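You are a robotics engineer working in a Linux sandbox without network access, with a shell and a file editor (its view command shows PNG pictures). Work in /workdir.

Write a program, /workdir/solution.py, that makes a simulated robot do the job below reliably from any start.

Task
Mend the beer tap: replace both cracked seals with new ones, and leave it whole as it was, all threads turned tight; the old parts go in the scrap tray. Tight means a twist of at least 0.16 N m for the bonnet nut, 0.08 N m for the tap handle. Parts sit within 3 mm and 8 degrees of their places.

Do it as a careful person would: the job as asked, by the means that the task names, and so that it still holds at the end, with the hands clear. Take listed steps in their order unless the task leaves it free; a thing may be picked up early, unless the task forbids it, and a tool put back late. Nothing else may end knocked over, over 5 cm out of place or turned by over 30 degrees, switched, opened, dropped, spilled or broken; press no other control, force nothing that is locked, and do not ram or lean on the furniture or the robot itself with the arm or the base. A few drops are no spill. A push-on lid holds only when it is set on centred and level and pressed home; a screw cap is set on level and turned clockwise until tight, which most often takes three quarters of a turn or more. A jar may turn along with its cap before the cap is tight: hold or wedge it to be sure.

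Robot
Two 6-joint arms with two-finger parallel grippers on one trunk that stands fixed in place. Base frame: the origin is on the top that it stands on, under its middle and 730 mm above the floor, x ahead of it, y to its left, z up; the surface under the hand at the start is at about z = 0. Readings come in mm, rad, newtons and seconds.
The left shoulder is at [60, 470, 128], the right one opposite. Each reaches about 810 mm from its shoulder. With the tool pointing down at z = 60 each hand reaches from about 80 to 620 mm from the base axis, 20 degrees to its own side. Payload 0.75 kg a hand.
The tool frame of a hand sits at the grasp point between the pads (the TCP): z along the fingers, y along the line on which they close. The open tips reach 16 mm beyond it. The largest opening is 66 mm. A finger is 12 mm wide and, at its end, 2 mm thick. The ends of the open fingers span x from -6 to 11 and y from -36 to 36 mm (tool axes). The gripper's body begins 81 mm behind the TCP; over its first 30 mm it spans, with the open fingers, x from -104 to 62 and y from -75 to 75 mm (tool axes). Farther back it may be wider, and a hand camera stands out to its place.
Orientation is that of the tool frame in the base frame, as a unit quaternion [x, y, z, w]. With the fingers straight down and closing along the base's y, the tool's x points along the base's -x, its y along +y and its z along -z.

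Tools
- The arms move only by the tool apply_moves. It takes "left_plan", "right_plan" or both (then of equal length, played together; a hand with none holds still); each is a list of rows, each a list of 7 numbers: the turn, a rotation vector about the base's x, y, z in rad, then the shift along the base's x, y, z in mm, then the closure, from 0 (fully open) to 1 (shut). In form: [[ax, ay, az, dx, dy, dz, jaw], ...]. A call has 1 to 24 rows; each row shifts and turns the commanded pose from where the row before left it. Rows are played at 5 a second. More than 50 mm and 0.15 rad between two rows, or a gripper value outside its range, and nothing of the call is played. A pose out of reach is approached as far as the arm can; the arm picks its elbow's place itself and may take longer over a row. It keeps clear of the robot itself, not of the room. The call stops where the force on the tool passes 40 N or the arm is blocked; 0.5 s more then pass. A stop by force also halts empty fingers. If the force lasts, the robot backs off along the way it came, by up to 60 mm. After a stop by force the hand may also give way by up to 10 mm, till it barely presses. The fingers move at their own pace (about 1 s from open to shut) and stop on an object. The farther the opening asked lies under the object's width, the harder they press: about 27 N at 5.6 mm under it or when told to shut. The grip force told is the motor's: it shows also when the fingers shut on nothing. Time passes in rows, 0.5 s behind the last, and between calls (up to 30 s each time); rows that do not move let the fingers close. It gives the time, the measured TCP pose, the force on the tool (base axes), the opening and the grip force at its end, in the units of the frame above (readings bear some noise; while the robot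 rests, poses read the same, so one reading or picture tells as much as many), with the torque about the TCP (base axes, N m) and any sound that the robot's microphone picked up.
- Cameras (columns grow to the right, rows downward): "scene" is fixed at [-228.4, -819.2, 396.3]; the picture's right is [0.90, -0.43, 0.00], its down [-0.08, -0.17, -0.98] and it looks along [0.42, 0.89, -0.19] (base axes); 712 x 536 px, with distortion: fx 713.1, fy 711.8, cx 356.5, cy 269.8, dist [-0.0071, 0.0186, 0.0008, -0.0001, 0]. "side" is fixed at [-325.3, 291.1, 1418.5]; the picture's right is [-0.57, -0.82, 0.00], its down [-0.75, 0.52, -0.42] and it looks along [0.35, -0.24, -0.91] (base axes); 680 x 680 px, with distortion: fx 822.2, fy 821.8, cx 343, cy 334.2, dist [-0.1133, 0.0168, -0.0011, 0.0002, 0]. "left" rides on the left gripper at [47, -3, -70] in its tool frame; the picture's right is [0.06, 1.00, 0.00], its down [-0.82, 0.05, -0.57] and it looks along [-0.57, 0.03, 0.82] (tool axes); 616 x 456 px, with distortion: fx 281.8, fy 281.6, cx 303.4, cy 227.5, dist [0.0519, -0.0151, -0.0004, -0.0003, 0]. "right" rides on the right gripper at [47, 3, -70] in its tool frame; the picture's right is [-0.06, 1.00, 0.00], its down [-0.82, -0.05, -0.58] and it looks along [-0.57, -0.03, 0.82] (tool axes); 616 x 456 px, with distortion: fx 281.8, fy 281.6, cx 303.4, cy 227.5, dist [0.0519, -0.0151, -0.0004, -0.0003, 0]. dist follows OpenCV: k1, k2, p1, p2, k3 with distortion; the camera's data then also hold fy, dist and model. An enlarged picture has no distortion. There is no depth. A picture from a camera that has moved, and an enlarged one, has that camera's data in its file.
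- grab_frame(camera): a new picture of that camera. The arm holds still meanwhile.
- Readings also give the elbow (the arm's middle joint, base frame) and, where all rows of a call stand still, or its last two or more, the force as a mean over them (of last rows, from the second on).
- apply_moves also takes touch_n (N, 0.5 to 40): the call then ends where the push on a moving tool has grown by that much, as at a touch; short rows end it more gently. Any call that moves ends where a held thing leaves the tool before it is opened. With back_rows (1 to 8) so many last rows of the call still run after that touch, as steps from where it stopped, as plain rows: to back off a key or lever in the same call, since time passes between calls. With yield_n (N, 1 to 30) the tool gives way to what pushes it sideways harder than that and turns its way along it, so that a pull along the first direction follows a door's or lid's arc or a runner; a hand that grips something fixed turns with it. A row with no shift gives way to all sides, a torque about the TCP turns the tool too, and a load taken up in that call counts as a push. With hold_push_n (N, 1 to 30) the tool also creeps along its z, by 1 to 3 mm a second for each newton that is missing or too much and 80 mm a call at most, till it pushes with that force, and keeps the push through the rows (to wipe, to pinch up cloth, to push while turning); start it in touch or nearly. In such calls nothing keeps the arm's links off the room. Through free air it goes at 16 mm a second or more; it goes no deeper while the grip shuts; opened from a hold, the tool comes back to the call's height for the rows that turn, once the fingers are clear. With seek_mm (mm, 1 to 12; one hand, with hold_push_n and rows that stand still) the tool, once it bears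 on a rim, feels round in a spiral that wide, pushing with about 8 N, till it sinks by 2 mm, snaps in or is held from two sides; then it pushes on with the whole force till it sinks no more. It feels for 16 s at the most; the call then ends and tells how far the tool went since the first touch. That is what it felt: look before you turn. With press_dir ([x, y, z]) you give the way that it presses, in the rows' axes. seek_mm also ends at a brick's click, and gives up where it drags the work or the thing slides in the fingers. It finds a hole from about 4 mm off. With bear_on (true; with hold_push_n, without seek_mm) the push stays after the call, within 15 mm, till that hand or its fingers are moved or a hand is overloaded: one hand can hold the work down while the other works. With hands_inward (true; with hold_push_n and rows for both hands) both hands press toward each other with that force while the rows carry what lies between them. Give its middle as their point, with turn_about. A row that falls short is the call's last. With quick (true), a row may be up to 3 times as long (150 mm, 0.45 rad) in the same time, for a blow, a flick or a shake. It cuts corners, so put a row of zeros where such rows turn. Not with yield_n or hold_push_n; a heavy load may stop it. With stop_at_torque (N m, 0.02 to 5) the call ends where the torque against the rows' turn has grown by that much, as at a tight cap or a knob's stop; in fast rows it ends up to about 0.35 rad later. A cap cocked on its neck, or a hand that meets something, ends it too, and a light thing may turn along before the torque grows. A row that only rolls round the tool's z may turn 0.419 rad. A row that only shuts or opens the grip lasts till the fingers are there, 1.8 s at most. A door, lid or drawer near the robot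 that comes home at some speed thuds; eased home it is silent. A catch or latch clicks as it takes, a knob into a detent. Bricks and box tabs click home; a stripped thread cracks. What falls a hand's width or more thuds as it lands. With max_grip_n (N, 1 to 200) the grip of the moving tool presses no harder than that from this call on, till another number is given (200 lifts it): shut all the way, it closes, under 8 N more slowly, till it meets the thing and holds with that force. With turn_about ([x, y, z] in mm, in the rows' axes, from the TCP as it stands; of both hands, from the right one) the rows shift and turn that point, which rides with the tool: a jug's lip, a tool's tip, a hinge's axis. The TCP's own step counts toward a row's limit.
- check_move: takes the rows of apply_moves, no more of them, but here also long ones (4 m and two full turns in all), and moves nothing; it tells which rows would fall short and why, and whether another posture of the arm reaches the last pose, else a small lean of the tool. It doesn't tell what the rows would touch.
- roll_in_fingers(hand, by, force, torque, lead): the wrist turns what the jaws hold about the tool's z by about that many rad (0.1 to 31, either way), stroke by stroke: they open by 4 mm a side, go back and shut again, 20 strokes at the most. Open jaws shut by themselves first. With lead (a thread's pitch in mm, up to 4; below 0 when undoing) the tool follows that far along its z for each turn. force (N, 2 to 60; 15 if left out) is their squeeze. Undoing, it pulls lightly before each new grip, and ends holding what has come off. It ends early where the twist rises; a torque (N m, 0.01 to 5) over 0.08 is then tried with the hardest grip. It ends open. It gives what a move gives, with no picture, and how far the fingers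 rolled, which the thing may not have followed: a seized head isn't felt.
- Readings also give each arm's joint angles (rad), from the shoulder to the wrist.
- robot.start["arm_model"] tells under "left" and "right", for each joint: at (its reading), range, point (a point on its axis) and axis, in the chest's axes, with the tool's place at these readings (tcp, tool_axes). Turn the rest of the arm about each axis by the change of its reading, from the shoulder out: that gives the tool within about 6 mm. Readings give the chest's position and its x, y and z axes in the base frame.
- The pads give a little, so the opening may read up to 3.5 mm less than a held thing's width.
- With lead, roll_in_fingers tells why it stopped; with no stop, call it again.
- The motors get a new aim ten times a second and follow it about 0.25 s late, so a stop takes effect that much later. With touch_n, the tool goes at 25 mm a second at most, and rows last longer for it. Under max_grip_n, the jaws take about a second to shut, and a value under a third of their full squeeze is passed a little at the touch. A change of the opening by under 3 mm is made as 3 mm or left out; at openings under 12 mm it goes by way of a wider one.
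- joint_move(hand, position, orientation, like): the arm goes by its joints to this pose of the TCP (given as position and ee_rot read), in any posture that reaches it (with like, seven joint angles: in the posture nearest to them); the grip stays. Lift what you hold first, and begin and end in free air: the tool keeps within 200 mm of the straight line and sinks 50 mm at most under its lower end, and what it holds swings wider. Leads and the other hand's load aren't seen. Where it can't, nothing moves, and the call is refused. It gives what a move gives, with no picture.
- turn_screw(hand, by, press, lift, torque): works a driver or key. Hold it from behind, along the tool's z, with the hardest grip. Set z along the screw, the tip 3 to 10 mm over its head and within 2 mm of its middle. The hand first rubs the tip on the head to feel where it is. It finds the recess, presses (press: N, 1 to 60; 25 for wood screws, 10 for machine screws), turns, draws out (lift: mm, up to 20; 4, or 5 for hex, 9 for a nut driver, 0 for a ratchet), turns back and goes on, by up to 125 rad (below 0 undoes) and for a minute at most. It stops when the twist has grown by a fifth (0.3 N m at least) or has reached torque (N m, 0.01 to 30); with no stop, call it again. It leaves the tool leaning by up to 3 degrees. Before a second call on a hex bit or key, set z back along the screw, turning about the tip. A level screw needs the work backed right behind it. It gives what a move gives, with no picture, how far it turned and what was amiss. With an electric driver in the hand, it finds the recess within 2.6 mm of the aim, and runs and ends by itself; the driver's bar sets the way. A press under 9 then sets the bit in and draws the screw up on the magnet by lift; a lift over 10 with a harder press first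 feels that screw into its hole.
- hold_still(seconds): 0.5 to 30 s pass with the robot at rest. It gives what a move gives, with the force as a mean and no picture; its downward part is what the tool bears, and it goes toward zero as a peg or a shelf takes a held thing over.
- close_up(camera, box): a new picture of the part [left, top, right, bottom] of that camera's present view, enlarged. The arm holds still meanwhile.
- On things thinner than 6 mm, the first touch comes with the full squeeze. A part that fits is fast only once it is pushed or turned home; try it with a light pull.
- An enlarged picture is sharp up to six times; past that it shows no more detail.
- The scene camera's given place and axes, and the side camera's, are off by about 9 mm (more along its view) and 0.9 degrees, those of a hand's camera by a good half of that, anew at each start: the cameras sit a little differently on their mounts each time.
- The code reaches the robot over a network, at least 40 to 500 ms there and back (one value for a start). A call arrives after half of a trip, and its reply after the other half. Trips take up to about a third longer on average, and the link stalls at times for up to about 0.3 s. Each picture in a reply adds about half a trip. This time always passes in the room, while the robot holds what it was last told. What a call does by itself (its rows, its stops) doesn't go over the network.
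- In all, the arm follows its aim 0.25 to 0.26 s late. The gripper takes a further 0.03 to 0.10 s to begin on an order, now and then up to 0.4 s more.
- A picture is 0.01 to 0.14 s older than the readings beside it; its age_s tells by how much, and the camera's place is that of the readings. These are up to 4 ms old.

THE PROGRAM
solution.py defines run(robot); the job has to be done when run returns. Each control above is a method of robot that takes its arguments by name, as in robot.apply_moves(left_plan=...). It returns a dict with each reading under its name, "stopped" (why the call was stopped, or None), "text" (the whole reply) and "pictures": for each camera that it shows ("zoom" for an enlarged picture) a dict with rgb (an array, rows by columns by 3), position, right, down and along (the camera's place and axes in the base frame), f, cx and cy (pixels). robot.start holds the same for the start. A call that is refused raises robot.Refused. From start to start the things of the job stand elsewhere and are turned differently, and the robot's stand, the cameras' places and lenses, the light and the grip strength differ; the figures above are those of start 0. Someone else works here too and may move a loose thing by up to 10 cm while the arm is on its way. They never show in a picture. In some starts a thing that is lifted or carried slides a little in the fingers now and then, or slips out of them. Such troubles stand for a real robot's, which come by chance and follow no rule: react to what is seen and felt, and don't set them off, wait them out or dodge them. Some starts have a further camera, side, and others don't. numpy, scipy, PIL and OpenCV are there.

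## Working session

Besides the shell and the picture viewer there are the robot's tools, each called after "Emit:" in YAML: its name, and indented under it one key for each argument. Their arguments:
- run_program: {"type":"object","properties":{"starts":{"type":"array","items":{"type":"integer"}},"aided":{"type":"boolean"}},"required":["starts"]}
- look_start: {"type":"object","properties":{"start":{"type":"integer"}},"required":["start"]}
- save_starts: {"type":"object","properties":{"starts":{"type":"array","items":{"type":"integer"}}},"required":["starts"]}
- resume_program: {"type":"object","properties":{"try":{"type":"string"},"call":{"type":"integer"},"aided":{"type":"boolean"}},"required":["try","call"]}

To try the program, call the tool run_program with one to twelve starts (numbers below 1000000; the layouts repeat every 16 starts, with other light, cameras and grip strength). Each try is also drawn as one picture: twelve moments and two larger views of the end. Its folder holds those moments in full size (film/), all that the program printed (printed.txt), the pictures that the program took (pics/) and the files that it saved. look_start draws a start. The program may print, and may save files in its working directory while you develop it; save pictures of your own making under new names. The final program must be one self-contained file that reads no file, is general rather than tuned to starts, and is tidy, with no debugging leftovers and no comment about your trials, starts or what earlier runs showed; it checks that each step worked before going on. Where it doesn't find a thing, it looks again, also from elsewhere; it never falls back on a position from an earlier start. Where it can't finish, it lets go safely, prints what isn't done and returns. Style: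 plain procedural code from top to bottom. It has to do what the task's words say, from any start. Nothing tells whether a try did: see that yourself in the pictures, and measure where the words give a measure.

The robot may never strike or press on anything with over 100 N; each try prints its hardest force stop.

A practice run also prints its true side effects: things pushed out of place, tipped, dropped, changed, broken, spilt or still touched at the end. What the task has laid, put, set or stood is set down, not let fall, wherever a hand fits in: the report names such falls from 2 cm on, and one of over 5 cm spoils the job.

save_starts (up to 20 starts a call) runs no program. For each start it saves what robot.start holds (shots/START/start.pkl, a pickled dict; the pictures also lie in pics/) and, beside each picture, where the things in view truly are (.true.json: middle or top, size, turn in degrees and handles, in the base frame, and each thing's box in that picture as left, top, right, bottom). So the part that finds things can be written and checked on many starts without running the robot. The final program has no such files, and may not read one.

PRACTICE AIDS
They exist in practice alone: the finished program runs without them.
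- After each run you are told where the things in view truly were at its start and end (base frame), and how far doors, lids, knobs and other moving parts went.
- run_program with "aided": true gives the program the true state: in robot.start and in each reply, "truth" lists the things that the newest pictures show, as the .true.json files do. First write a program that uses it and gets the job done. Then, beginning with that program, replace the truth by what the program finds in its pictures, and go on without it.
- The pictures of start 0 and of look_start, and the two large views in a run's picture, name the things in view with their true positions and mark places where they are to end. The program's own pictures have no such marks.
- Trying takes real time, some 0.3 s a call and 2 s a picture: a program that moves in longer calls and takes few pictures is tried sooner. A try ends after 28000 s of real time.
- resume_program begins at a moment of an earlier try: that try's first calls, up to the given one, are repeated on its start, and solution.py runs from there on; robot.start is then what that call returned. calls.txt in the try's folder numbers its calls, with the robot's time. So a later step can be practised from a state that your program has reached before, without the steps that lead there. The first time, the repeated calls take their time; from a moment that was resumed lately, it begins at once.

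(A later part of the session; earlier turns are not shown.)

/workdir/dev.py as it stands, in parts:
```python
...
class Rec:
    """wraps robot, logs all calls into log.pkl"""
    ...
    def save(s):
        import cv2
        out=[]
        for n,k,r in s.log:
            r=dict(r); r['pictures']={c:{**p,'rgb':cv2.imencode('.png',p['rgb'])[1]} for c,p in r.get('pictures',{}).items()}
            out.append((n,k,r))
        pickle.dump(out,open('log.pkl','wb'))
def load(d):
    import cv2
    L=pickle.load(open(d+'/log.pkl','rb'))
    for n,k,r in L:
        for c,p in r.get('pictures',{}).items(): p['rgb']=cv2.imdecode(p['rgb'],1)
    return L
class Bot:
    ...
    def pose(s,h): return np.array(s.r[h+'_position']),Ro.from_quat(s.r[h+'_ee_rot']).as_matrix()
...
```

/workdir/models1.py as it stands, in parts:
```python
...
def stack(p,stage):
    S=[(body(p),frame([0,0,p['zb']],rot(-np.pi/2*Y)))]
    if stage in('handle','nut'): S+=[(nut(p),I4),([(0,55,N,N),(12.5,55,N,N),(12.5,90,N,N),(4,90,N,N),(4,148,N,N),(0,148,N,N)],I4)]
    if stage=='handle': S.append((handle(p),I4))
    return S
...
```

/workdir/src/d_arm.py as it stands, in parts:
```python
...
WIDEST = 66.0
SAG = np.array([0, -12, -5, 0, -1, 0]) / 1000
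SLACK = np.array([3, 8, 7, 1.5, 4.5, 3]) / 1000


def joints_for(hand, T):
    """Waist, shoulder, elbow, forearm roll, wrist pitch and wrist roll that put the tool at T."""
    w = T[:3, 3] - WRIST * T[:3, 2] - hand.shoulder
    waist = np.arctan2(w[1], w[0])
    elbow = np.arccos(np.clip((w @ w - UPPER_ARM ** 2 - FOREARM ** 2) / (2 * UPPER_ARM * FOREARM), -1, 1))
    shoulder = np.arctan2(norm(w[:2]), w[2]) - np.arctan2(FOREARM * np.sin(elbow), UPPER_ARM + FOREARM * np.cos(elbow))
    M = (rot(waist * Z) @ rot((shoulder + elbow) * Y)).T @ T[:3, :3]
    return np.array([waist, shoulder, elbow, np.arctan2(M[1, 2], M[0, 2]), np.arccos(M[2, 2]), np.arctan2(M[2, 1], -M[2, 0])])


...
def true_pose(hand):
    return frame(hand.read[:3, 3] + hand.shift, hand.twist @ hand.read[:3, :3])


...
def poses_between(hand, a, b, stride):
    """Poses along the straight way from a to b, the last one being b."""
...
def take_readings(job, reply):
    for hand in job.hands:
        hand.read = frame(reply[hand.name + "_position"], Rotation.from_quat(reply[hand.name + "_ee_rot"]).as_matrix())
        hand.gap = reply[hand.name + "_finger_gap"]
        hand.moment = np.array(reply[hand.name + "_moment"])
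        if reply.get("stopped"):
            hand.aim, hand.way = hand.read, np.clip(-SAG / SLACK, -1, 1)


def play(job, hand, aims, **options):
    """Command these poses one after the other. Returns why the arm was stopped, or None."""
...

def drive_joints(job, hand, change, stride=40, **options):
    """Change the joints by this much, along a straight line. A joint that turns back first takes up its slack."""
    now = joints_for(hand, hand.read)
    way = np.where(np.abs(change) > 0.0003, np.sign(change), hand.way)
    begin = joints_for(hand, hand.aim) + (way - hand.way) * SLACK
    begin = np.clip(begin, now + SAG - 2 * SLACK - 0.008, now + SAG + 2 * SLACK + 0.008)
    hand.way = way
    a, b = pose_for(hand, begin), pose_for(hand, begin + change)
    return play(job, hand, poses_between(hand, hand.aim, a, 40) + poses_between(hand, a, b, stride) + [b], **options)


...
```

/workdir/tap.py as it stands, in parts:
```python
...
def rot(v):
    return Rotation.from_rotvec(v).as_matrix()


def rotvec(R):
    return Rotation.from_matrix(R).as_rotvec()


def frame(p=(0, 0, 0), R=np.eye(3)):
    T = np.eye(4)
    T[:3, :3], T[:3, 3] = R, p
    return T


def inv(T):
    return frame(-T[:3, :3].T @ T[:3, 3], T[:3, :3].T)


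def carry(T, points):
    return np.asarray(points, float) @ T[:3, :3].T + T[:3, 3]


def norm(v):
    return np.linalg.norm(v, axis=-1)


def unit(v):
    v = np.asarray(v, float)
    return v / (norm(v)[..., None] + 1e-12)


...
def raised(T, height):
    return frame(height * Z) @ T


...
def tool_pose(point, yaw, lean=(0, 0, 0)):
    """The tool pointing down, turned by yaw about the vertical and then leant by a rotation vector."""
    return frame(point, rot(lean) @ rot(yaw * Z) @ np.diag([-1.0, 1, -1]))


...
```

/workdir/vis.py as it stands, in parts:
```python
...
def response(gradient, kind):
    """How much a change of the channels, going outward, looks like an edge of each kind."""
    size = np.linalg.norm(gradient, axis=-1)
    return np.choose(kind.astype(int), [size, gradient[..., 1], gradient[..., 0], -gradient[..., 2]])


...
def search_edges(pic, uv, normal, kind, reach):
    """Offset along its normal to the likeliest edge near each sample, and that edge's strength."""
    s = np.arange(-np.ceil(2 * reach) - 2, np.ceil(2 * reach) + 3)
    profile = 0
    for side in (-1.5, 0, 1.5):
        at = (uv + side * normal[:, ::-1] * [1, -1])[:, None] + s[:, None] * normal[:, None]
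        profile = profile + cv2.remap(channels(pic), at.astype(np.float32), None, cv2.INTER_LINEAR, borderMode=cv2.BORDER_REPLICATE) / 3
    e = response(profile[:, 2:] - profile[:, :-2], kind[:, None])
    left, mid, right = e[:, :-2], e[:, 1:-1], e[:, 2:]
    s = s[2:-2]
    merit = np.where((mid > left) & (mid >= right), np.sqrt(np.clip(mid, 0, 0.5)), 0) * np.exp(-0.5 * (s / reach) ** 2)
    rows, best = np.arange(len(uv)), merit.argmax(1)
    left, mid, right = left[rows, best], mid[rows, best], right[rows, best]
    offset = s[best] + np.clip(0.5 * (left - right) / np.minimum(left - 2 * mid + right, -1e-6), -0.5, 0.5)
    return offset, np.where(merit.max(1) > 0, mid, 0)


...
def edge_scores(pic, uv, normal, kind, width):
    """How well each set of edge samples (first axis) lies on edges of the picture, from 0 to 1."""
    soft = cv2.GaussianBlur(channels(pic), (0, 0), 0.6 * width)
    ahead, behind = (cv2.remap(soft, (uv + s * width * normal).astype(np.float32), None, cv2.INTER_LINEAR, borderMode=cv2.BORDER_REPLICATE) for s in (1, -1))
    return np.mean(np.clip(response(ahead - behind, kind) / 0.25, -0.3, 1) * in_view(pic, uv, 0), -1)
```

View /workdir/tmp/m.png

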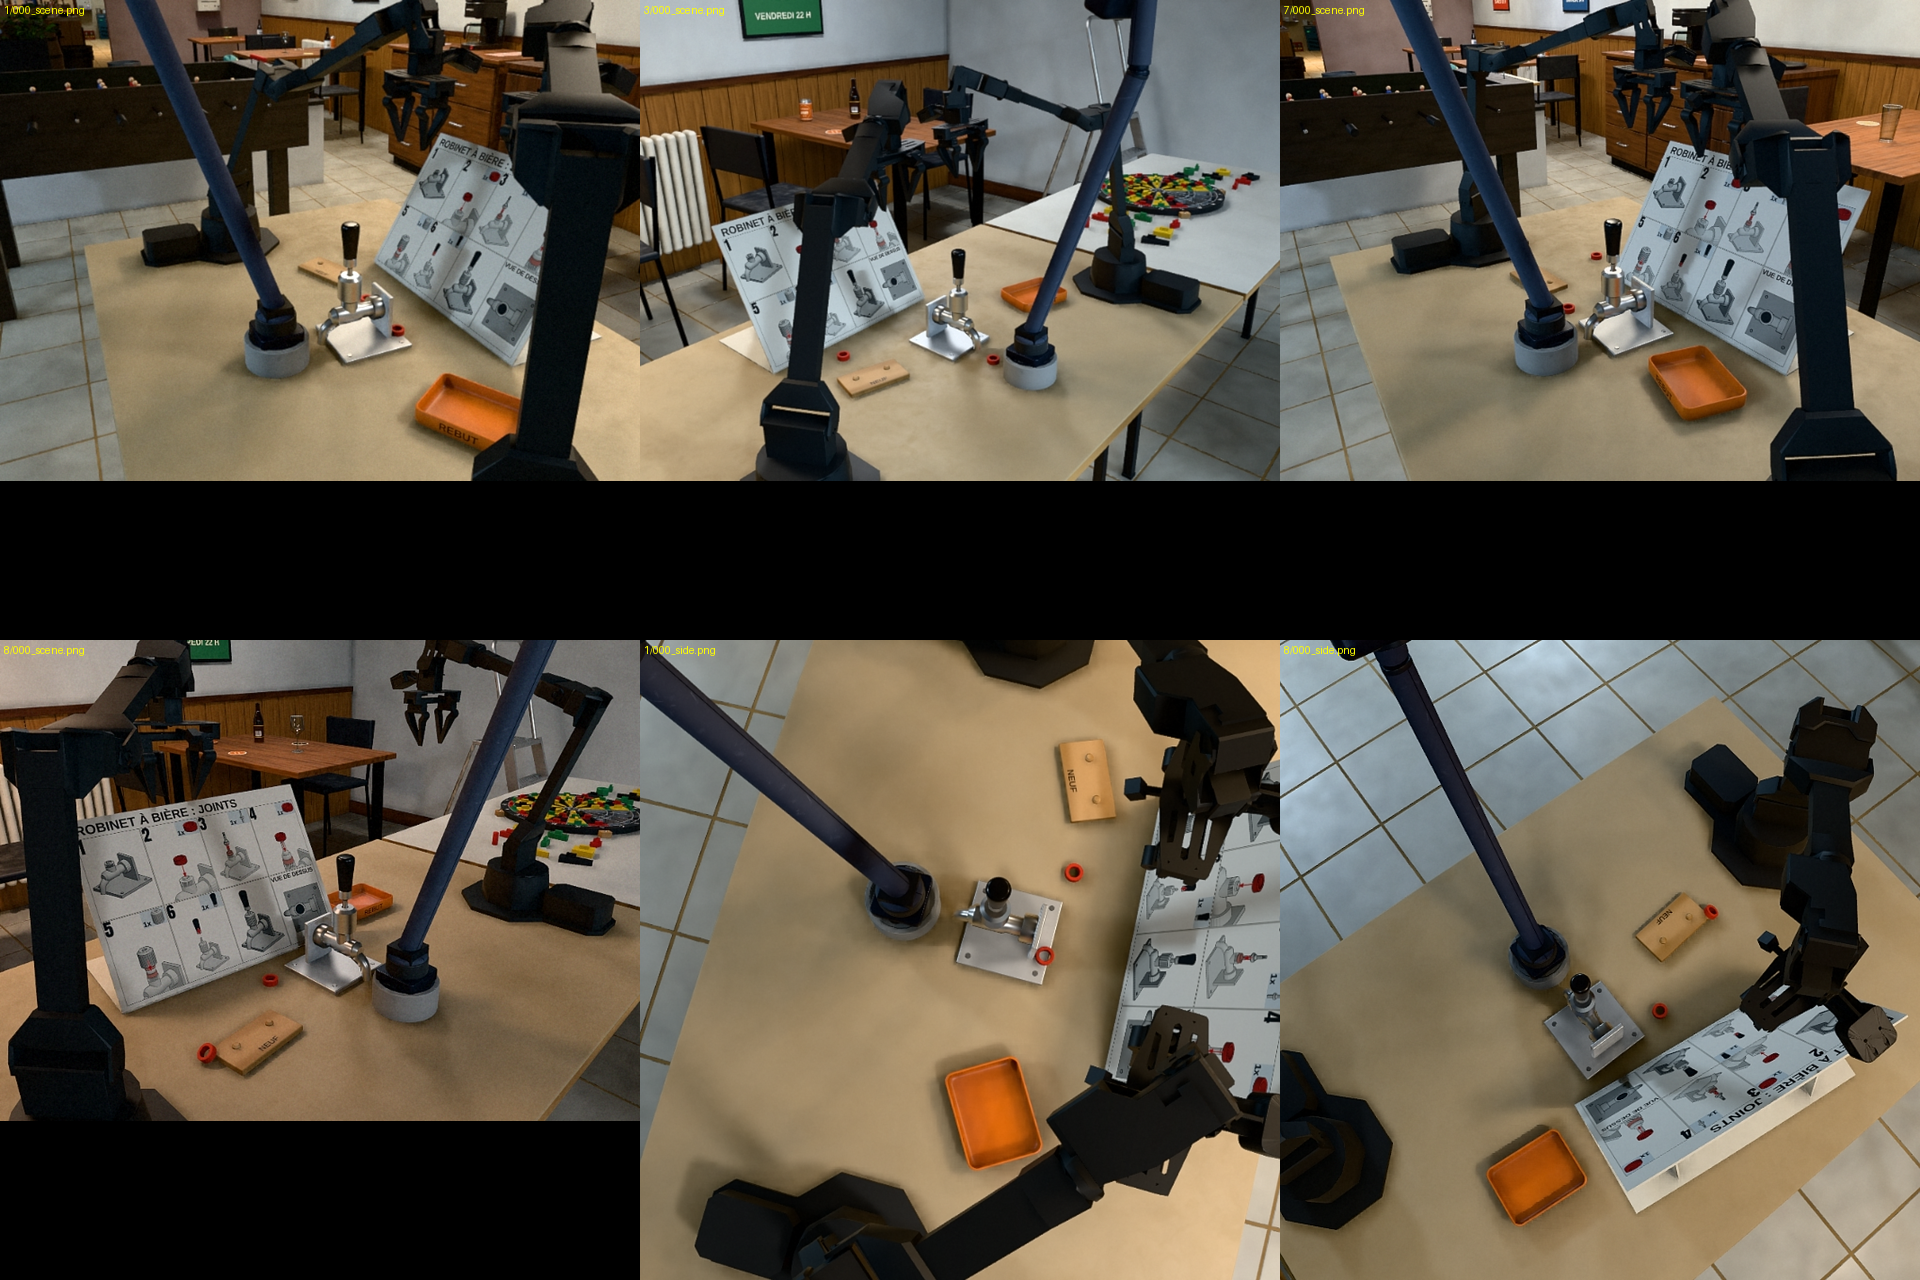

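```bash
cd /workdir; python - <<'EOF'
import dev,numpy as np
np.set_printoptions(precision=5)
seen=set()
for d in ('016_start1','012_start14','013_start14','014_start14'):
  for n,k,r in dev.load('runs/'+d):
    if n=='close_up' and tuple(k['box']) not in seen:
        seen.add(tuple(k['box'])); p=r['pictures']['zoom']; print(k,p['rgb'].shape,round(p['f'],1),p['cx'],p['cy'],list(r.keys()))
print({k:v for k,v in p.items() if k!='rgb'})
L=dev.load('runs/021_start14'); print(L[-1][2]['text']); print(L[-1][2].keys())
EOF
```

```text
{'camera': 'right', 'box': [0, 0, 616, 456]} (456, 616, 3) 288.8 306.1 227.0 ['stopped', 'text', '1.02 times; it has an f, cx and cy of its own', 'truth', 'pictures']
{'camera': 'right', 'box': [110, 90, 510, 386]} (456, 616, 3) 439.1 298.0 211.7 ['stopped', 'text', '1.56 times; it has an f, cx and cy of its own', 'truth', 'pictures']
{'camera': 'right', 'box': [110, 0, 510, 296]} (456, 616, 3) 442.8 297.9 348.1 ['stopped', 'text', '1.57 times; it has an f, cx and cy of its own', 'truth', 'pictures']
{'camera': 'scene', 'box': [349, 314, 421, 368]} (539, 712, 3) 6706.9 73.7 -436.7 ['stopped', 'text', '9.90 times; it has an f, cx and cy of its own', 'truth', 'pictures']
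{'camera': 'right', 'box': [170, 60, 450, 267]} (456, 616, 3) 627.8 293.5 367.3 ['stopped', 'text', '2.23 times; it has an f, cx and cy of its own', 'truth', 'pictures']
{'camera': 'scene', 'box': [349, 309, 421, 363]} (539, 712, 3) 6706.9 73.7 -386.9 ['stopped', 'text', '9.90 times; it has an f, cx and cy of its own', 'truth', 'pictures']
{'camera': 'scene', 'box': [426, 386, 474, 422]} (539, 712, 3) 10049.1 -1030.8 -1724.2 ['stopped', 'text', '14.83 times; it has an f, cx and cy of its own', 'truth', 'pictures']
{'camera': 'right', 'box': [200, 60, 400, 208]} (456, 616, 3) 873.5 318.2 513.2 ['stopped', 'text', '3.10 times; it has an f, cx and cy of its own', 'truth', 'pictures']
{'camera': 'right', 'box': [240, 130, 370, 226]} (456, 616, 3) 1338.6 300.2 461.4 ['stopped', 'text', '4.75 times; it has an f, cx and cy of its own', 'truth', 'pictures']
{'camera': 'scene', 'box': [365, 341, 405, 371]} (539, 712, 3) 10719.0 -95.0 -1096.3 ['stopped', 'text', '15.82 times; it has an f, cx and cy of its own', 'truth', 'pictures']
{'camera': 'right', 'box': [250, 40, 370, 129]} (456, 616, 3) 1458.1 274.1 956.3 ['stopped', 'text', '5.17 times; it has an f, cx and cy of its own', 'truth', 'pictures']
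{'camera': 'right', 'box': [250, 130, 370, 219]} (456, 616, 3) 1449.5 274.1 498.9 ['stopped', 'text', '5.14 times; it has an f, cx and cy of its own', 'truth', 'pictures']
{'position': array([125.9, -39.3, 172.3]), 'right': array([ 0.0794,  0.9955, -0.0522]), 'down': array([ 0.7929, -0.0312,  0.6087]), 'along': array([ 0.6043, -0.0897, -0.7917]), 'f': 1449.5, 'cx': 274.1, 'cy': 498.9, 'age_s': 0.035}
t: 156.8
left_position: [300.8, 470.9, 324.8]
left_ee_rot: [-0.001, 1.0, -0.001, -0.006]
left_wrist_force: [1.1, 0.1, 0.1]
left_moment: [-0.01, -0.01, 0.0]
left_finger_gap: 66.0
left_finger_force: 0.1
left_joint angles: [-0.005, -0.333, 0.0, 1.587, 0.002, 1.901, -0.003]
left_elbow: [18.0, 469.9, 431.1]
right_position: [129.8, -169.7, 130.5]
right_ee_rot: [0.003, 1.0, -0.005, -0.004]
right_wrist_force: [0.8, 2.1, 4.0]
right_moment: [-0.29, 0.18, -0.06]
right_finger_gap: 66.0
right_finger_force: 0.1
right_joint angles: [1.339, -0.103, 0.0, 2.023, 0.007, 1.234, 1.34]
right_elbow: [67.2, -442.0, 433.0]
right joints allow a turn about the tool's z of: [1.571, -4.363]
chest position: [-0.1, -0.1, 128.2]
chest axes: [[1.0, 0.0, 0.0], [0.0, 1.0, 0.0], [0.0, 0.0, 1.0]]
dict_keys(['stopped', 'text', 't', 'left_position', 'left_ee_rot', 'left_wrist_force', 'left_moment', 'left_finger_gap', 'left_finger_force', 'left_joint angles', 'left_elbow', 'right_position', 'right_ee_rot', 'right_wrist_force', 'right_moment', 'right_finger_gap', 'right_finger_force', 'right_joint angles', 'right_elbow', "right joints allow a turn about the tool's z of", 'chest position', 'chest axes', 'pictures'])
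```

```bash
cd /workdir; cat > src/b_things.py <<'EOF'
# ---------------------------------------------------------------- the things and their edges
ANY, GREY, DARK, RED = range(4)
NO = None


def line(a, b, out, kind, n):
    """Edge samples as rows: point, tangent, direction away from the thing, kind."""
    a, b = np.array(a, float), np.array(b, float)
    t = (np.arange(n)[:, None] + 0.5) / n
    return np.hstack([a + t * (b - a), np.tile([*unit(b - a), *out, kind], (n, 1))])


def circle(centre, radius, kind, n, sign=1):
    a = (np.arange(n) + 0.5) * 2 * np.pi / n
    radial = np.column_stack([np.cos(a), np.sin(a), 0 * a])
    return np.column_stack([centre + radius * radial, np.cross(Z, radial), sign * radial, np.full(n, kind)])


def rectangle(x0, x1, y, z, kind, step):
    nx, ny = int((x1 - x0) / step) + 2, int(2 * y / step) + 2
    return np.vstack([line((x0, -y, z), (x1, -y, z), -Y, kind, nx), line((x0, y, z), (x1, y, z), Y, kind, nx),
                      line((x0, -y, z), (x0, y, z), -X, kind, ny), line((x1, -y, z), (x1, y, z), X, kind, ny)])


def carry_edges(T, edges):
    return np.hstack([carry(T, edges[:, :3]), edges[:, 3:6] @ T[:3, :3].T, edges[:, 6:9] @ T[:3, :3].T, edges[:, 9:]])


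def lathe_edges(profile, eye):
    """Rims and outlines of a turned shape. Profile rows, outside up and inside down: radius, height, kind of rim, kind of outline."""
    rows = [np.zeros((0, 10))]
    top = max(range(len(profile)), key=lambda i: profile[i][1])
    for i, (r, z, rim, outline) in enumerate(profile):
        if rim is not None:
            rows.append(circle(z * Z, r, rim, int(16 + 2.5 * r), 1 if i <= top else -1))
        if outline is not None:
            r2, z2 = profile[i + 1][:2]
            spread = np.arccos(np.clip((r + (r2 - r) / (z2 - z) * (eye[2] - z)) / norm(eye[:2]), -1, 1))
            for a in np.arctan2(eye[1], eye[0]) + np.array([-spread, spread]) if spread else ():
                radial = np.array([np.cos(a), np.sin(a), 0])
                rows.append(line(r * radial + z * Z, r2 * radial + z2 * Z, radial, outline, int(3 + abs(z2 - z) / 2.5)))
    return np.vstack(rows)


def in_lathe(profile, points):
    r, z = norm(points[..., :2]), points[..., 2]
    inside = np.zeros(r.shape, bool)
    for a, b in zip(profile, profile[1:] + profile[:1]):
        if a[1] != b[1]:
            inside ^= ((a[1] > z) != (b[1] > z)) & (r < a[0] + (z - a[1]) * (b[0] - a[0]) / (b[1] - a[1]))
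    return inside


def box_distance(box, points):
    beyond = np.maximum(box[0] - points, points - box[1])
    return norm(np.maximum(beyond, 0)) + np.minimum(beyond.max(-1), 0)


def corners(box):
    return np.array([[x, y, z] for x in box[:, 0] for y in box[:, 1] for z in box[:, 2]])


def make(name, pose, lathes=(), blocks=(), lines=np.zeros((0, 10)), **facts):
    """A thing of turned shapes (profile, pose), blocks (lowest and highest corner) and further edges."""
    blocks = [np.array(block, float) for block in blocks]
    bounds = list(blocks)
    for profile, T in lathes:
        r, z = np.array([row[:2] for row in profile]).T
        ends = carry(T, corners(np.array([[-r.max(), -r.max(), z.min()], [r.max(), r.max(), z.max()]])))
        bounds.append(np.array([ends.min(0), ends.max(0)]))
    return SimpleNamespace(name=name, pose=pose, lathes=lathes, blocks=blocks, lines=lines, bounds=bounds, **facts)


def make_tap(pose):
    """Plate, bracket and body. Its frame: on the table under the neck, x toward the bracket."""
    body = [(0, -55, NO, NO), (19.75, -55, NO, NO), (19.75, -53, NO, ANY), (19.75, -37, NO, NO), (12.4, -37, NO, ANY), (12.4, -20, NO, NO),
            (14.9, -14, NO, ANY), (14.9, 25.8, NO, ANY), (8.9, 34, NO, NO), (0, 34, NO, NO)]
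    neck = [(0, 55, NO, NO), (13.5, 55, NO, NO), (13.5, 70, NO, ANY), (13.5, NECK_TOP, ANY, NO), (7.2, NECK_TOP, NO, NO), (7.2, 92.5, NO, NO),
            (6.2, 92.5, ANY, NO), (6.2, 70, NO, NO), (0, 70, NO, NO)]
    screws = [circle(np.array([x, y, 7.7]), 3.8, ANY, 12) for x in (-22, 71.8) for y in (-46.9, 46.9)]
    return make("tap", pose, [(body, frame(54 * Z, rot(-np.pi / 2 * Y))), (neck, frame())],
                [[(-35, -59, 0), (85, 59, 5.5)], [(56.4, -28.6, 0), (62.6, 28.6, 82.8)], [(-66, -9, 15), (-38, 9, 64)]],
                np.vstack([rectangle(-35.5, 85.2, 59.8, 6.2, GREY, 4), rectangle(55.9, 63.1, 29.1, 83.3, ANY, 2.5), *screws]))


def make_part(name, pose, profile, **facts):
    """A turned part, its frame at the middle of the face it rests on. It is gripped hold mm above that, where it is width wide."""
    return make(name, pose, [(profile, frame())], **facts)


def make_handle(pose):
    profile = [(0, 0, NO, NO), (10.45, 0, ANY, ANY), (10.45, 11.4, NO, NO), (9.83, 11.41, NO, DARK), (14.3, 61.7, NO, DARK),
               (14.2, 64.1, NO, DARK), (13.6, 67.1, NO, NO), (10, 69.3, NO, NO), (0, 69.3, NO, NO)]
    return make_part("tap handle", pose, profile, hold=57, width=27.5, squeeze=20)


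def make_nut(pose):
    profile = [(18.88, 0, ANY, ANY), (18.88, 34.4, ANY, NO), (13.84, 39.4, ANY, NO), (5.62, 39.4, ANY, NO), (5.62, 0, NO, NO)]
    return make_part("bonnet nut", pose, profile, hold=26, width=37.8, squeeze=30)


def make_lever(pose):
    profile = [(0, -27, NO, NO), (3, -27, NO, NO), (3, 0, NO, NO), (9, 0, NO, NO), (11.5, 3, NO, NO), (11.5, 7, ANY, NO), (9.8, 10, ANY, NO),
               (7.2, 10, NO, NO), (7.2, 14, NO, NO), (4, 20, NO, ANY), (4, 48.7, NO, NO), (2.9, 50, ANY, NO), (0, 50, NO, NO)]
    return make_part("lever", pose, profile, hold=38, width=8, squeeze=20)


def make_seal(name, pose, kind):
    profile = [(12.5, 0.6, kind, kind), (12.5, 9.4, kind, NO), (11.8, 10, NO, NO), (8.8, 10, NO, NO), (8.3, 9.4, ANY, NO), (8.3, 0.6, kind, NO)]
    return make_part(name, pose, profile, hold=18, width=25, squeeze=3)


def make_tray(pose):
    walls = [[(-65, -50, 0), (-62, 50, 25)], [(62, -50, 0), (65, 50, 25)], [(-65, -50, 0), (65, -47, 25)], [(-65, 47, 0), (65, 50, 25)]]
    return make("scrap tray", pose, blocks=walls)


def make_block(pose):
    return make("spares block", pose, blocks=[[(-60, -33, 0), (60, 33, 15)], [(-38, -8, 0), (38, 8, 28)]])


def make_leaflet(pose):
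    """Its frame: at the middle of its lower edge, x into its face, z up along the face."""
    return make("leaflet", pose, blocks=[[(0, -212, 0), (120, 212, 330)]])


def make_robot():
    """The camera mast and the feet of the arms."""
    return make("robot", frame(), blocks=[[(-45, -45, 0), (45, 45, 50)], [(-36, -36, 0), (36, 36, 110)], [(-150, -25, 0), (15, 25, 500)],
                                          [(-140, 370, 0), (160, 570, 130)], [(-140, -570, 0), (160, -370, 130)]])


NECK_TOP = 88.5


def finger_edges(gap):
    """The edges of both fingers that a hand's own camera sees, in the tool frame."""
    edges = []
    for side in (-1, 1):
        near, far, outer, heel, far_heel = (np.array([[7.4, -0.07, 16.05], [-1.96, -0.04, 15.8], [7.86, 1.66, 16], [13.8, 14.9, -14],
                                                      [-12.82, 2.96, -14]]) + Y * gap / 2) * [1, side, 1]
        edges += [line(near + 0.1 * (far - near), far + 0.1 * (near - far), Z, DARK, 16), line(outer + 0.04 * (heel - outer), heel, X, DARK, 30),
                  line(far + 0.04 * (far_heel - far), far_heel, -side * Y, DARK, 30)]
    return np.vstack(edges)


def finger_points(gap, side):
    """Points on one finger's surface, from its tip to near its root, in the tool frame."""
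    sections = np.array([[16, -2, 8, 0, 2], [-14, -13.5, 14, 0, 15], [-45, -31, 29, 0, 23]])
    points = []
    for z in (16, 10, 3, -5, -14, -24, -34, -45):
        x0, x1, y0, y1 = (np.interp(-z, -sections[:, 0], column) for column in sections.T[1:])
        points += [(x, side * (gap / 2 + y), z) for x in (x0, (x0 + x1) / 2, x1) for y in (y0, y1)]
    return np.array(points)


def gripper_points(gap):
    """Points on the fingers, the rail, both cameras and the wrist, in the tool frame."""
    def lattice(xs, ys, zs):
        return np.array([(x, y, z) for x in xs for y in ys for z in zs], float)
    return np.vstack([finger_points(gap, 1), finger_points(gap, -1), lattice((-30, 0, 30), (-gap / 2 - 23, gap / 2 + 23), (-62,)),
                      lattice((-33, 0, 33), (-78, -52, -26, 26, 52, 78), (-80, -112)), lattice((45, 72), (-12, 12), (-70, -96)),
                      lattice((-55, -84, -112), (-22, 0, 22), (-105, -150)), lattice((-40, 40), (-40, 40), (-150, -200))])


EOF
cat > src/c_edges.py <<'EOF'
# ---------------------------------------------------------------- fitting edges to a picture
def pixels(view, points):
    cam = carry(inv(view.pose), points)
    return view.f * cam[..., :2] / np.maximum(cam[..., 2:], 1.0) + view.centre


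def in_view(view, uv, margin=4):
    h, w = view.hidden.shape
    u, v = uv[..., 0], uv[..., 1]
    return (u > margin) & (u < w - margin) & (v > margin) & (v < h - margin) & (
        view.hidden[np.clip(v, 0, h - 1).astype(int), np.clip(u, 0, w - 1).astype(int)] == 0)


def sample(image, uv):
    return cv2.remap(image, uv.astype(np.float32), None, cv2.INTER_LINEAR, borderMode=cv2.BORDER_REPLICATE)


def response(change, kind):
    """How much a change of the channels, going outward, looks like an edge of each kind."""
    return np.choose(kind.astype(int), [norm(change), change[..., 1], change[..., 0], -change[..., 2]])


def place_edges(view, edges):
    """Pixels and outward normals of edge samples."""
    uv = pixels(view, edges[:, :3])
    normal = unit(pixels(view, edges[:, :3] + 0.2 * edges[:, 3:6]) - uv)[:, ::-1] * [1, -1]
    outward = pixels(view, edges[:, :3] + 0.2 * edges[:, 6:9]) - uv
    return uv, normal * np.where(np.sum(normal * outward, 1) < 0, -1, 1)[:, None]


def is_inside(thing, points):
    points = carry(inv(thing.pose), points)
    return np.any([in_lathe(profile, carry(inv(T), points)) for profile, T in thing.lathes]
                  + [np.all((points > block[0]) & (points < block[1]), -1) for block in thing.blocks], 0)


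def seen_edges(view, thing, others=()):
    """The edge samples of a thing, in its frame, that neither it nor one of the others hides."""
    eye = view.pose[:3, 3]
    edges = np.vstack([thing.lines] + [carry_edges(T, lathe_edges(profile, carry(inv(thing.pose @ T), eye))) for profile, T in thing.lathes])
    points = carry(thing.pose, edges[:, :3] + 0.3 * edges[:, 6:9])[:, None]
    rays = points + np.r_[1:20, 20:220:3][:, None] * unit(eye - points)
    solids = [thing] + [other for other in others if other is not thing and other.lathes]
    return edges[~np.any([is_inside(solid, rays) for solid in solids], (0, 2))]


def search_edges(view, uv, normal, kind, reach):
    """Offset along its normal to the likeliest edge near each sample, and that edge's strength."""
    s = np.arange(-np.ceil(2 * reach) - 2, np.ceil(2 * reach) + 3)
    profile = np.mean([sample(view.channels, (uv + side * normal[:, ::-1] * [1, -1])[:, None] + s[:, None] * normal[:, None])
                       for side in (-1.5, 0, 1.5)], 0)
    e = response(profile[:, 2:] - profile[:, :-2], kind[:, None])
    left, mid, right, s = e[:, :-2], e[:, 1:-1], e[:, 2:], s[2:-2]
    merit = np.where((mid > left) & (mid >= right), np.sqrt(np.clip(mid, 0, 0.5)), 0) * np.exp(-0.5 * (s / reach) ** 2)
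    rows, best = np.arange(len(uv)), merit.argmax(1)
    left, mid, right = left[rows, best], mid[rows, best], right[rows, best]
    offset = s[best] + np.clip(0.5 * (left - right) / np.minimum(left - 2 * mid + right, -1e-6), -0.5, 0.5)
    return offset, np.where(merit.max(1) > 0, mid, 0)


def edge_scores(view, uv, normal, kind, width):
    """How well each set of edge samples (first axis) lies on edges of the picture, from 0 to 1."""
    soft = cv2.GaussianBlur(view.channels, (0, 0), 0.6 * width)
    change = sample(soft, uv + width * normal) - sample(soft, uv - width * normal)
    return np.mean(np.clip(response(change, kind) / 0.25, -0.3, 1) * in_view(view, uv, 0), -1)


def slide_edges(view, T, edges, reach):
    """Shift the pose T across the view, by up to reach mm, to where its edges match best."""
    edges = carry_edges(T, edges)
    scale = view.f / carry(inv(view.pose), edges[:, :3])[:, 2].mean()
    uv, normal = place_edges(view, edges)
    step = max(1.5, reach * scale / 20)
    steps = np.arange(-(reach * scale // step), reach * scale // step + 1) * step
    grid = np.stack(np.meshgrid(steps, steps), -1).reshape(-1, 2)
    score = edge_scores(view, uv + grid[:, None], normal, edges[:, 9], step) * (1 - 0.1 * (norm(grid) / (reach * scale)) ** 2)
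    return frame(view.pose[:3, :2] @ grid[score.argmax()] / scale) @ T


def fit_edges(view, T, edges, prior, spread, pivot, reaches=(12, 8, 5, 3, 2, 1.5)):
    """Refine the pose T till the edges lie on the picture's. Returns it, the share of the edges that were found, and their number.

    spread is how far the pose may lie from prior: turns about pivot (rad), then shifts (mm), in the thing's axes.
    """
    pivot, weight = np.asarray(pivot, float), 1 / np.asarray(spread, float) ** 2
    for reach in reaches:
        uv, normal = place_edges(view, carry_edges(T, edges))
        seen = in_view(view, uv)
        if seen.sum() < 15:
            return prior, 0.0, 0
        points, normal = edges[seen, :3], normal[seen]
        offset, strength = search_edges(view, uv[seen], normal, edges[seen, 9], reach)
        target = uv[seen] + offset[:, None] * normal
        trust = np.clip((strength - 0.03) / 0.12, 0, 1)
        for _ in range(4):
            C = inv(view.pose) @ T
            cam = carry(C, points)
            error = np.sum((target - pixels(view, carry(T, points))) * normal, 1)
            pull = view.f / cam[:, 2:] * np.column_stack([normal, -np.sum(normal * cam[:, :2], 1) / cam[:, 2]]) @ C[:3, :3]
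            J = np.hstack([np.cross(points - pivot, pull), pull])
            w = trust / (1 + (error / (0.4 * reach + 0.2)) ** 2) ** 2 / (0.5 * reach + 1.5) ** 2
            D = inv(prior) @ T
            off = np.r_[rotvec(D[:3, :3]), carry(D, pivot) - pivot]
            step = np.linalg.solve(J.T @ (w[:, None] * J) + np.diag(weight), J.T @ (w * error) - weight * off)
            T = T @ frame(pivot + step[3:] - rot(step[:3]) @ pivot, rot(step[:3]))
    found = (np.abs(error) < 1.5) & (strength > 0.06)
    view.debug = getattr(view, "debug", []) + [(pixels(view, carry(T, points)), found)]  # DEV
    return T, found.mean(), int(found.sum())


EOF
python - <<'EOF'
s=open('/workdir/src/d_arm.py').read()
i=s.index('def drive_joints(')
s=s[:i]+'''def aim_for(hand, T):
    return frame(T[:3, 3] - hand.shift + hand.lag[:3], rot(hand.lag[3:]) @ hand.twist.T @ T[:3, :3])


def steer(job, hand, targets, stride=40, **options):
    """Go along straight lines through true poses, and come to rest."""
    aims = [hand.aim]
    for target in targets:
        aims += poses_between(hand, aims[-1], aim_for(hand, target), stride)
    return play(job, hand, aims[1:] + aims[-1:], **options)


def settle(job, hand, target, tip=0.0, within=0.6):
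    """Come down on a pose in free air, again and again, till the point that lies tip along the tool's z is right over its place.

    Friction lets the joints stick anywhere near their aim: each approach shakes them loose, and its miss corrects the next.
    """
    outward = unit([*(target[:2, 3] - hand.shoulder[:2]), 0])
    above = raised(target, 10) @ frame(R=rot(target[:3, :3].T @ (0.02 * outward)))
    for attempt in range(12):
        steer(job, hand, [above, above, target], 5)
        now = true_pose(hand)
        hand.lag = np.clip(hand.lag + 0.5 * np.r_[target[:3, 3] - now[:3, 3], rotvec(target[:3, :3] @ now[:3, :3].T)], -MOST_LAG, MOST_LAG)
        miss = carry(target, tip * Z) - carry(now, tip * Z)
        if max(norm(miss[:2]), abs(miss[2]) / 2.5) < within * (1 + attempt / 12):
            break
    return attempt


def work_jaws(job, hand, gap, squeeze=200):
    """Open to this gap, or shut (gap 0) with this force."""
    hand.jaw = 1 - gap / WIDEST
    play(job, hand, [hand.aim] * 3, max_grip_n=squeeze)


def swing_to(job, hand, target):
    """A move by the joints, after which the commanded pose is known exactly."""
    aim = aim_for(hand, target)
    take_readings(job, job.robot.joint_move(hand=hand.name, position=aim[:3, 3].tolist(),
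                                            orientation=Rotation.from_matrix(aim[:3, :3]).as_quat().tolist()))
    hand.aim = aim


'''
s=s.replace('''SAG = np.array([0, -12, -5, 0, -1, 0]) / 1000
SLACK = np.array([3, 8, 7, 1.5, 4.5, 3]) / 1000
''','''MOST_LAG = np.array([4, 4, 6, 0.02, 0.02, 0.02])
''').replace('''            hand.aim, hand.way = hand.read, np.clip(-SAG / SLACK, -1, 1)
''','''            hand.aim = hand.read
''').replace('''def joints_for(''','''def make_hand(robot, name, side):
    """A hand's true pose is the read one, shifted and twisted. Its command runs ahead of the read one by lag."""
    lens = robot.start["pictures"][name]
    return SimpleNamespace(name=name, side=side, shoulder=np.array([60, side * 470.0, 128]), shift=np.zeros(3), twist=np.eye(3),
                           lag=np.zeros(6), jaw=0.0, held=None, grip=None, f=lens["f"], centre=np.array([lens["cx"], lens["cy"]]),
                           size=np.array(lens["rgb"].shape[1::-1]), gains=None, given_mount=None, mount=None)


def joints_for(''',1)
open('/workdir/src/d_arm.py','w').write(s)
EOF
cat > src/e_see.py <<'EOF'
# ---------------------------------------------------------------- seeing
TABLE_COLOUR = np.array([165, 135, 95])


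def cover(view, points, margin):
    """Mark what lies behind these points as hidden."""
    hull = cv2.convexHull(pixels(view, points).astype(np.int32))
    cv2.fillConvexPoly(view.hidden, hull, 1)
    cv2.polylines(view.hidden, [hull], True, 1, int(2 * margin * view.f / 100) + 1)


def take_view(job, hand, points=None, margin=12):
    """A picture from a hand's camera, enlarged around some points. Its channels are brightness, warmth and redness."""
    middle, half = hand.size / 2, hand.size / 2
    if points is not None:
        uv = pixels(SimpleNamespace(pose=true_pose(hand) @ hand.mount, f=hand.f, centre=hand.centre), points)
        low, high = np.clip(uv.min(0) - margin, 0, hand.size), np.clip(uv.max(0) + margin, 0, hand.size)
        half = half * np.clip(np.max((high - low) / hand.size), 0.2, 1)
        middle = np.clip((low + high) / 2, half, hand.size - half)
    pic = job.robot.close_up(camera=hand.name, box=[int(v) for v in (*(middle - half), *(middle + half))])["pictures"]["zoom"]
    return as_view(hand, pic)


def as_view(hand, pic):
    u, _, vt = np.linalg.svd(np.column_stack([pic["right"], pic["down"], pic["along"]]))
    given = frame(pic["position"], u @ vt)
    if hand.mount is None:
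        hand.mount = hand.given_mount = inv(hand.read) @ given
        h, w = pic["rgb"].shape[:2]
        hand.gains = TABLE_COLOUR / np.median(pic["rgb"][:h // 3, w // 5:-w // 5], (0, 1))
    hand.read = given @ inv(hand.given_mount)
    r, g, b = cv2.split(cv2.GaussianBlur((pic["rgb"] * hand.gains).astype(np.float32), (0, 0), 0.8))
    view = SimpleNamespace(pose=true_pose(hand) @ hand.mount, f=pic["f"], centre=np.array([pic["cx"], pic["cy"]]),
                           channels=cv2.merge([(r + g + b) / 280, 2 * (r - b) / (r + b + 30), 2 * (r - g) / (r + g + 30)]),
                           hidden=np.zeros(r.shape, np.uint8))
    for side in (-1, 1):
        cover(view, carry(true_pose(hand), finger_points(hand.gap, side)), 1)
    view.rgb = np.clip(pic["rgb"] * hand.gains, 0, 255).astype(np.uint8)  # DEV
    return view


def calibrate_camera(job, hand):
    """Find how the camera truly sits on its hand, from the open fingers in its picture."""
    view, tool = take_view(job, hand), true_pose(hand)
    view.hidden[:] = 0
    edges = finger_edges(hand.gap)
    T, share, _ = fit_edges(view, slide_edges(view, tool, edges, 11), edges, tool, [0.008] * 3 + [5] * 3, hand.mount[:3, 3],
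                            (25, 16, 10, 6, 4, 2, 1.5, 1.5))
    if share > 0.6:
        hand.mount = inv(T) @ view.pose
    return share


EOF
cat > build.py <<'EOF'
import glob,re,sys
s=''.join(open(f).read() for f in sorted(glob.glob('/workdir/src/*.py'))).rstrip()+'\n'
open('/workdir/tap.py','w').write(s)
open('/workdir/final.py','w').write(''.join(l for l in s.splitlines(True) if '# DEV' not in l))
EOF
python build.py
cat > solution.py <<'EOF'
import sys; sys.path.insert(0,'/workdir')
from tap import *
import dev
def run(robot):
    robot=dev.Rec(robot)
    try: main(robot)
    finally: robot.save()
def main(robot):
    job=SimpleNamespace(robot=robot,hands=[make_hand(robot,'left',1),make_hand(robot,'right',-1)])
    take_readings(job,robot.start)
    for h in job.hands: h.aim=h.read
    for h in job.hands: swing_to(job,h,tool_pose([200,h.side*350,340],0))
    for h in job.hands:
        for x in (120,220,320):
            steer(job,h,[tool_pose([x,h.side*170,335],0)])
            if x==120: print(round(calibrate_camera(job,h),2),end=' ')
            else: take_view(job,h)
        steer(job,h,[tool_pose([200,h.side*350,340],0)])
EOF
```

```text
(no output)
```

Emit:
run_program:
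  starts: [0,1,2,3,4,5,6,7]

```text
start 0: the program ran to its end; ended at 23 s after 16 calls; force stops 0; side effects: none; picture: runs/022_start0/film.png
truly, at the start (base frame, mm): new seal middle [105.0, 112.0, 5.0], turned 77.0 degrees; tap lever middle [125.0, -50.0, 109.0], turned -90.0 degrees; new seal middle [159.0, -115.0, 11.0], turned -80.0 degrees; bonnet nut middle [125.0, -50.0, 103.0], turned -90.0 degrees; tap handle middle [125.0, -50.0, 175.0], turned -90.0 degrees; scrap tray middle [77.0, -318.0, 13.0], turned -82.0 degrees; leaflet middle [359.0, 35.0, 133.0], turned -88.0 degrees; spares block middle [196.0, 199.0, 8.0], turned -78.0 degrees
truly, at the end (base frame, mm): new seal middle [105.0, 112.0, 5.0], turned 77.0 degrees; tap lever middle [125.0, -50.0, 109.0], turned -90.0 degrees; new seal middle [159.0, -115.0, 11.0], turned -80.0 degrees; bonnet nut middle [125.0, -50.0, 103.0], turned -90.0 degrees; tap handle middle [125.0, -50.0, 175.0], turned -90.0 degrees; scrap tray middle [77.0, -318.0, 13.0], turned -82.0 degrees; spares block middle [196.0, 199.0, 8.0], turned -78.0 degrees; leaflet middle [359.0, 35.0, 133.0], turned -88.0 degrees
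1.0 0.98

start 1: the program ran to its end; ended at 22 s after 16 calls; force stops 0; side effects: none; picture: runs/022_start1/film.png
truly, at the start (base frame, mm): new seal middle [215.0, 105.0, 5.0], turned 67.0 degrees; tap lever middle [125.0, 0.0, 109.0], turned -90.0 degrees; new seal middle [203.0, -21.0, 13.0], turned -179.0 degrees; bonnet nut middle [125.0, 0.0, 103.0], turned -90.0 degrees; tap handle middle [125.0, 0.0, 175.0], turned -90.0 degrees; tap scrap top [190.0, -241.0, 4.0], turned -59.0 degrees; leaflet middle [411.0, 43.0, 133.0], turned -89.0 degrees; scrap tray middle [190.0, -241.0, 13.0], turned -59.0 degrees; spares block middle [201.0, 243.0, 8.0], turned -68.0 degrees
truly, at the end (base frame, mm): new seal middle [215.0, 105.0, 5.0], turned 67.0 degrees; tap lever middle [125.0, 0.0, 109.0], turned -90.0 degrees; new seal middle [203.0, -21.0, 13.0], turned -179.0 degrees; bonnet nut middle [125.0, 0.0, 103.0], turned -90.0 degrees; tap handle middle [125.0, 0.0, 175.0], turned -90.0 degrees; tap scrap top [190.0, -241.0, 4.0], turned -59.0 degrees; spares block middle [201.0, 243.0, 8.0], turned -68.0 degrees; scrap tray middle [190.0, -241.0, 13.0], turned -59.0 degrees; leaflet middle [411.0, 43.0, 133.0], turned -89.0 degrees
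1.0 0.99

start 2: the program ran to its end; ended at 17 s after 16 calls; force stops 0; side effects: none; picture: runs/022_start2/film.png
truly, at the start (base frame, mm): new seal middle [190.0, -140.0, 5.0], turned 76.0 degrees; tap lever middle [175.0, -50.0, 109.0], turned -90.0 degrees; new seal middle [192.0, 269.0, 5.0], turned -61.0 degrees; bonnet nut middle [175.0, -50.0, 103.0], turned -90.0 degrees; tap handle middle [175.0, -50.0, 175.0], turned -90.0 degrees; tap scrap top [149.0, -290.0, 4.0], turned -84.0 degrees; leaflet middle [439.0, -93.0, 133.0], turned -94.0 degrees; scrap tray middle [149.0, -290.0, 13.0], turned -84.0 degrees
truly, at the end (base frame, mm): new seal middle [190.0, -140.0, 5.0], turned 76.0 degrees; tap lever middle [175.0, -50.0, 109.0], turned -90.0 degrees; new seal middle [192.0, 269.0, 5.0], turned -61.0 degrees; bonnet nut middle [175.0, -50.0, 103.0], turned -90.0 degrees; tap handle middle [175.0, -50.0, 175.0], turned -90.0 degrees; tap scrap top [149.0, -290.0, 4.0], turned -84.0 degrees; scrap tray middle [149.0, -290.0, 13.0], turned -84.0 degrees; spares block middle [193.0, 100.0, 8.0], turned -55.0 degrees; leaflet middle [439.0, -93.0, 133.0], turned -94.0 degrees
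1.0 0.91

start 3: the program ran to its end; ended at 23 s after 16 calls; force stops 0; side effects: none; picture: runs/022_start3/film.png
truly, at the start (base frame, mm): new seal middle [317.0, 185.0, 5.0], turned 43.0 degrees; tap lever middle [175.0, 0.0, 109.0], turned -90.0 degrees; new seal middle [81.0, 6.0, 5.0], turned -64.0 degrees; bonnet nut middle [175.0, 0.0, 103.0], turned -90.0 degrees; tap handle middle [175.0, 0.0, 175.0], turned -90.0 degrees; tap scrap top [175.0, -274.0, 4.0], turned -107.0 degrees; leaflet middle [469.0, 99.0, 133.0], turned -90.0 degrees; spares block middle [215.0, 199.0, 8.0], turned -106.0 degrees; scrap tray middle [175.0, -274.0, 13.0], turned -107.0 degrees
truly, at the end (base frame, mm): new seal middle [317.0, 185.0, 5.0], turned 43.0 degrees; tap lever middle [175.0, 0.0, 109.0], turned -90.0 degrees; new seal middle [81.0, 6.0, 5.0], turned -64.0 degrees; bonnet nut middle [175.0, 0.0, 103.0], turned -90.0 degrees; tap handle middle [175.0, 0.0, 175.0], turned -90.0 degrees; tap scrap top [175.0, -274.0, 4.0], turned -107.0 degrees; scrap tray middle [175.0, -274.0, 13.0], turned -107.0 degrees; spares block middle [215.0, 199.0, 8.0], turned -106.0 degrees; leaflet middle [469.0, 99.0, 133.0], turned -90.0 degrees
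1.0 0.97

start 4: the program ran to its end; ended at 21 s after 16 calls; force stops 0; side effects: none; picture: runs/022_start4/film.png
truly, at the start (base frame, mm): new seal middle [279.0, 222.0, 5.0], turned -170.0 degrees; tap lever middle [175.0, -50.0, 109.0], turned -90.0 degrees; new seal middle [255.0, 141.0, 5.0], turned -134.0 degrees; bonnet nut middle [175.0, -50.0, 103.0], turned -90.0 degrees; tap handle middle [175.0, -50.0, 175.0], turned -90.0 degrees; tap scrap top [128.0, -266.0, 4.0], turned -89.0 degrees; leaflet middle [409.0, -106.0, 133.0], turned -88.0 degrees; spares block middle [174.0, 163.0, 8.0], turned -92.0 degrees; scrap tray middle [128.0, -266.0, 13.0], turned -89.0 degrees
truly, at the end (base frame, mm): new seal middle [279.0, 222.0, 5.0], turned -170.0 degrees; tap lever middle [175.0, -50.0, 109.0], turned -90.0 degrees; new seal middle [255.0, 141.0, 5.0], turned -134.0 degrees; bonnet nut middle [175.0, -50.0, 103.0], turned -90.0 degrees; tap handle middle [175.0, -50.0, 175.0], turned -90.0 degrees; tap scrap top [128.0, -266.0, 4.0], turned -89.0 degrees; scrap tray middle [128.0, -266.0, 13.0], turned -89.0 degrees; spares block middle [174.0, 163.0, 8.0], turned -92.0 degrees; leaflet middle [409.0, -106.0, 133.0], turned -88.0 degrees
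1.0 0.99

start 5: the program ran to its end; ended at 18 s after 16 calls; force stops 0; side effects: none; picture: runs/022_start5/film.png
truly, at the start (base frame, mm): new seal middle [271.0, 113.0, 5.0], turned -19.0 degrees; tap lever middle [225.0, 0.0, 109.0], turned -90.0 degrees; new seal middle [297.0, 213.0, 5.0], turned 154.0 degrees; bonnet nut middle [225.0, 0.0, 103.0], turned -90.0 degrees; tap handle middle [225.0, 0.0, 175.0], turned -90.0 degrees; tap scrap top [134.0, -193.0, 4.0], turned -110.0 degrees; leaflet middle [479.0, 95.0, 133.0], turned -97.0 degrees; spares block middle [157.0, 235.0, 8.0], turned -96.0 degrees; scrap tray middle [134.0, -193.0, 13.0], turned -110.0 degrees
truly, at the end (base frame, mm): new seal middle [271.0, 113.0, 5.0], turned -19.0 degrees; tap lever middle [225.0, 0.0, 109.0], turned -90.0 degrees; new seal middle [297.0, 213.0, 5.0], turned 154.0 degrees; bonnet nut middle [225.0, 0.0, 103.0], turned -90.0 degrees; tap handle middle [225.0, 0.0, 175.0], turned -90.0 degrees; tap scrap top [134.0, -193.0, 4.0], turned -110.0 degrees; spares block middle [157.0, 235.0, 8.0], turned -96.0 degrees; scrap tray middle [134.0, -193.0, 13.0], turned -110.0 degrees; leaflet middle [479.0, 95.0, 133.0], turned -97.0 degrees
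1.0 0.99

start 6: the program ran to its end; ended at 21 s after 16 calls; force stops 0; side effects: none; picture: runs/022_start6/film.png
truly, at the start (base frame, mm): new seal middle [304.0, 284.0, 5.0], turned -72.0 degrees; tap lever middle [275.0, -50.0, 109.0], turned -90.0 degrees; new seal middle [174.0, 6.0, 5.0], turned -10.0 degrees; bonnet nut middle [275.0, -50.0, 103.0], turned -90.0 degrees; tap handle middle [275.0, -50.0, 175.0], turned -90.0 degrees; tap scrap top [292.0, -284.0, 4.0], turned -63.0 degrees; spares block middle [190.0, 137.0, 8.0], turned -55.0 degrees; scrap tray middle [292.0, -284.0, 13.0], turned -63.0 degrees; leaflet middle [535.0, -81.0, 133.0], turned -76.0 degrees
truly, at the end (base frame, mm): new seal middle [304.0, 284.0, 5.0], turned -72.0 degrees; tap lever middle [275.0, -50.0, 109.0], turned -90.0 degrees; new seal middle [174.0, 6.0, 5.0], turned -10.0 degrees; bonnet nut middle [275.0, -50.0, 103.0], turned -90.0 degrees; tap handle middle [275.0, -50.0, 175.0], turned -90.0 degrees; tap scrap top [292.0, -284.0, 4.0], turned -63.0 degrees; scrap tray middle [292.0, -284.0, 13.0], turned -63.0 degrees; spares block middle [190.0, 137.0, 8.0], turned -55.0 degrees
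1.0 1.0

start 7: the program ran to its end; ended at 18 s after 16 calls; force stops 0; side effects: none; picture: runs/022_start7/film.png
truly, at the start (base frame, mm): new seal middle [97.0, 110.0, 5.0], turned -1.0 degrees; tap lever middle [125.0, 0.0, 109.0], turned -90.0 degrees; new seal middle [259.0, 279.0, 5.0], turned -28.0 degrees; bonnet nut middle [125.0, 0.0, 103.0], turned -90.0 degrees; tap handle middle [125.0, 0.0, 175.0], turned -90.0 degrees; tap scrap top [151.0, -184.0, 4.0], turned -102.0 degrees; leaflet middle [358.0, -17.0, 133.0], turned -84.0 degrees; scrap tray middle [151.0, -184.0, 13.0], turned -102.0 degrees; spares block middle [99.0, 244.0, 8.0], turned -83.0 degrees
truly, at the end (base frame, mm): new seal middle [97.0, 110.0, 5.0], turned -1.0 degrees; tap lever middle [125.0, 0.0, 109.0], turned -90.0 degrees; new seal middle [259.0, 279.0, 5.0], turned -28.0 degrees; bonnet nut middle [125.0, 0.0, 103.0], turned -90.0 degrees; tap handle middle [125.0, 0.0, 175.0], turned -90.0 degrees; tap scrap top [151.0, -184.0, 4.0], turned -102.0 degrees; spares block middle [99.0, 244.0, 8.0], turned -83.0 degrees; scrap tray middle [151.0, -184.0, 13.0], turned -102.0 degrees; leaflet middle [358.0, -17.0, 133.0], turned -84.0 degrees
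1.0 1.0
```

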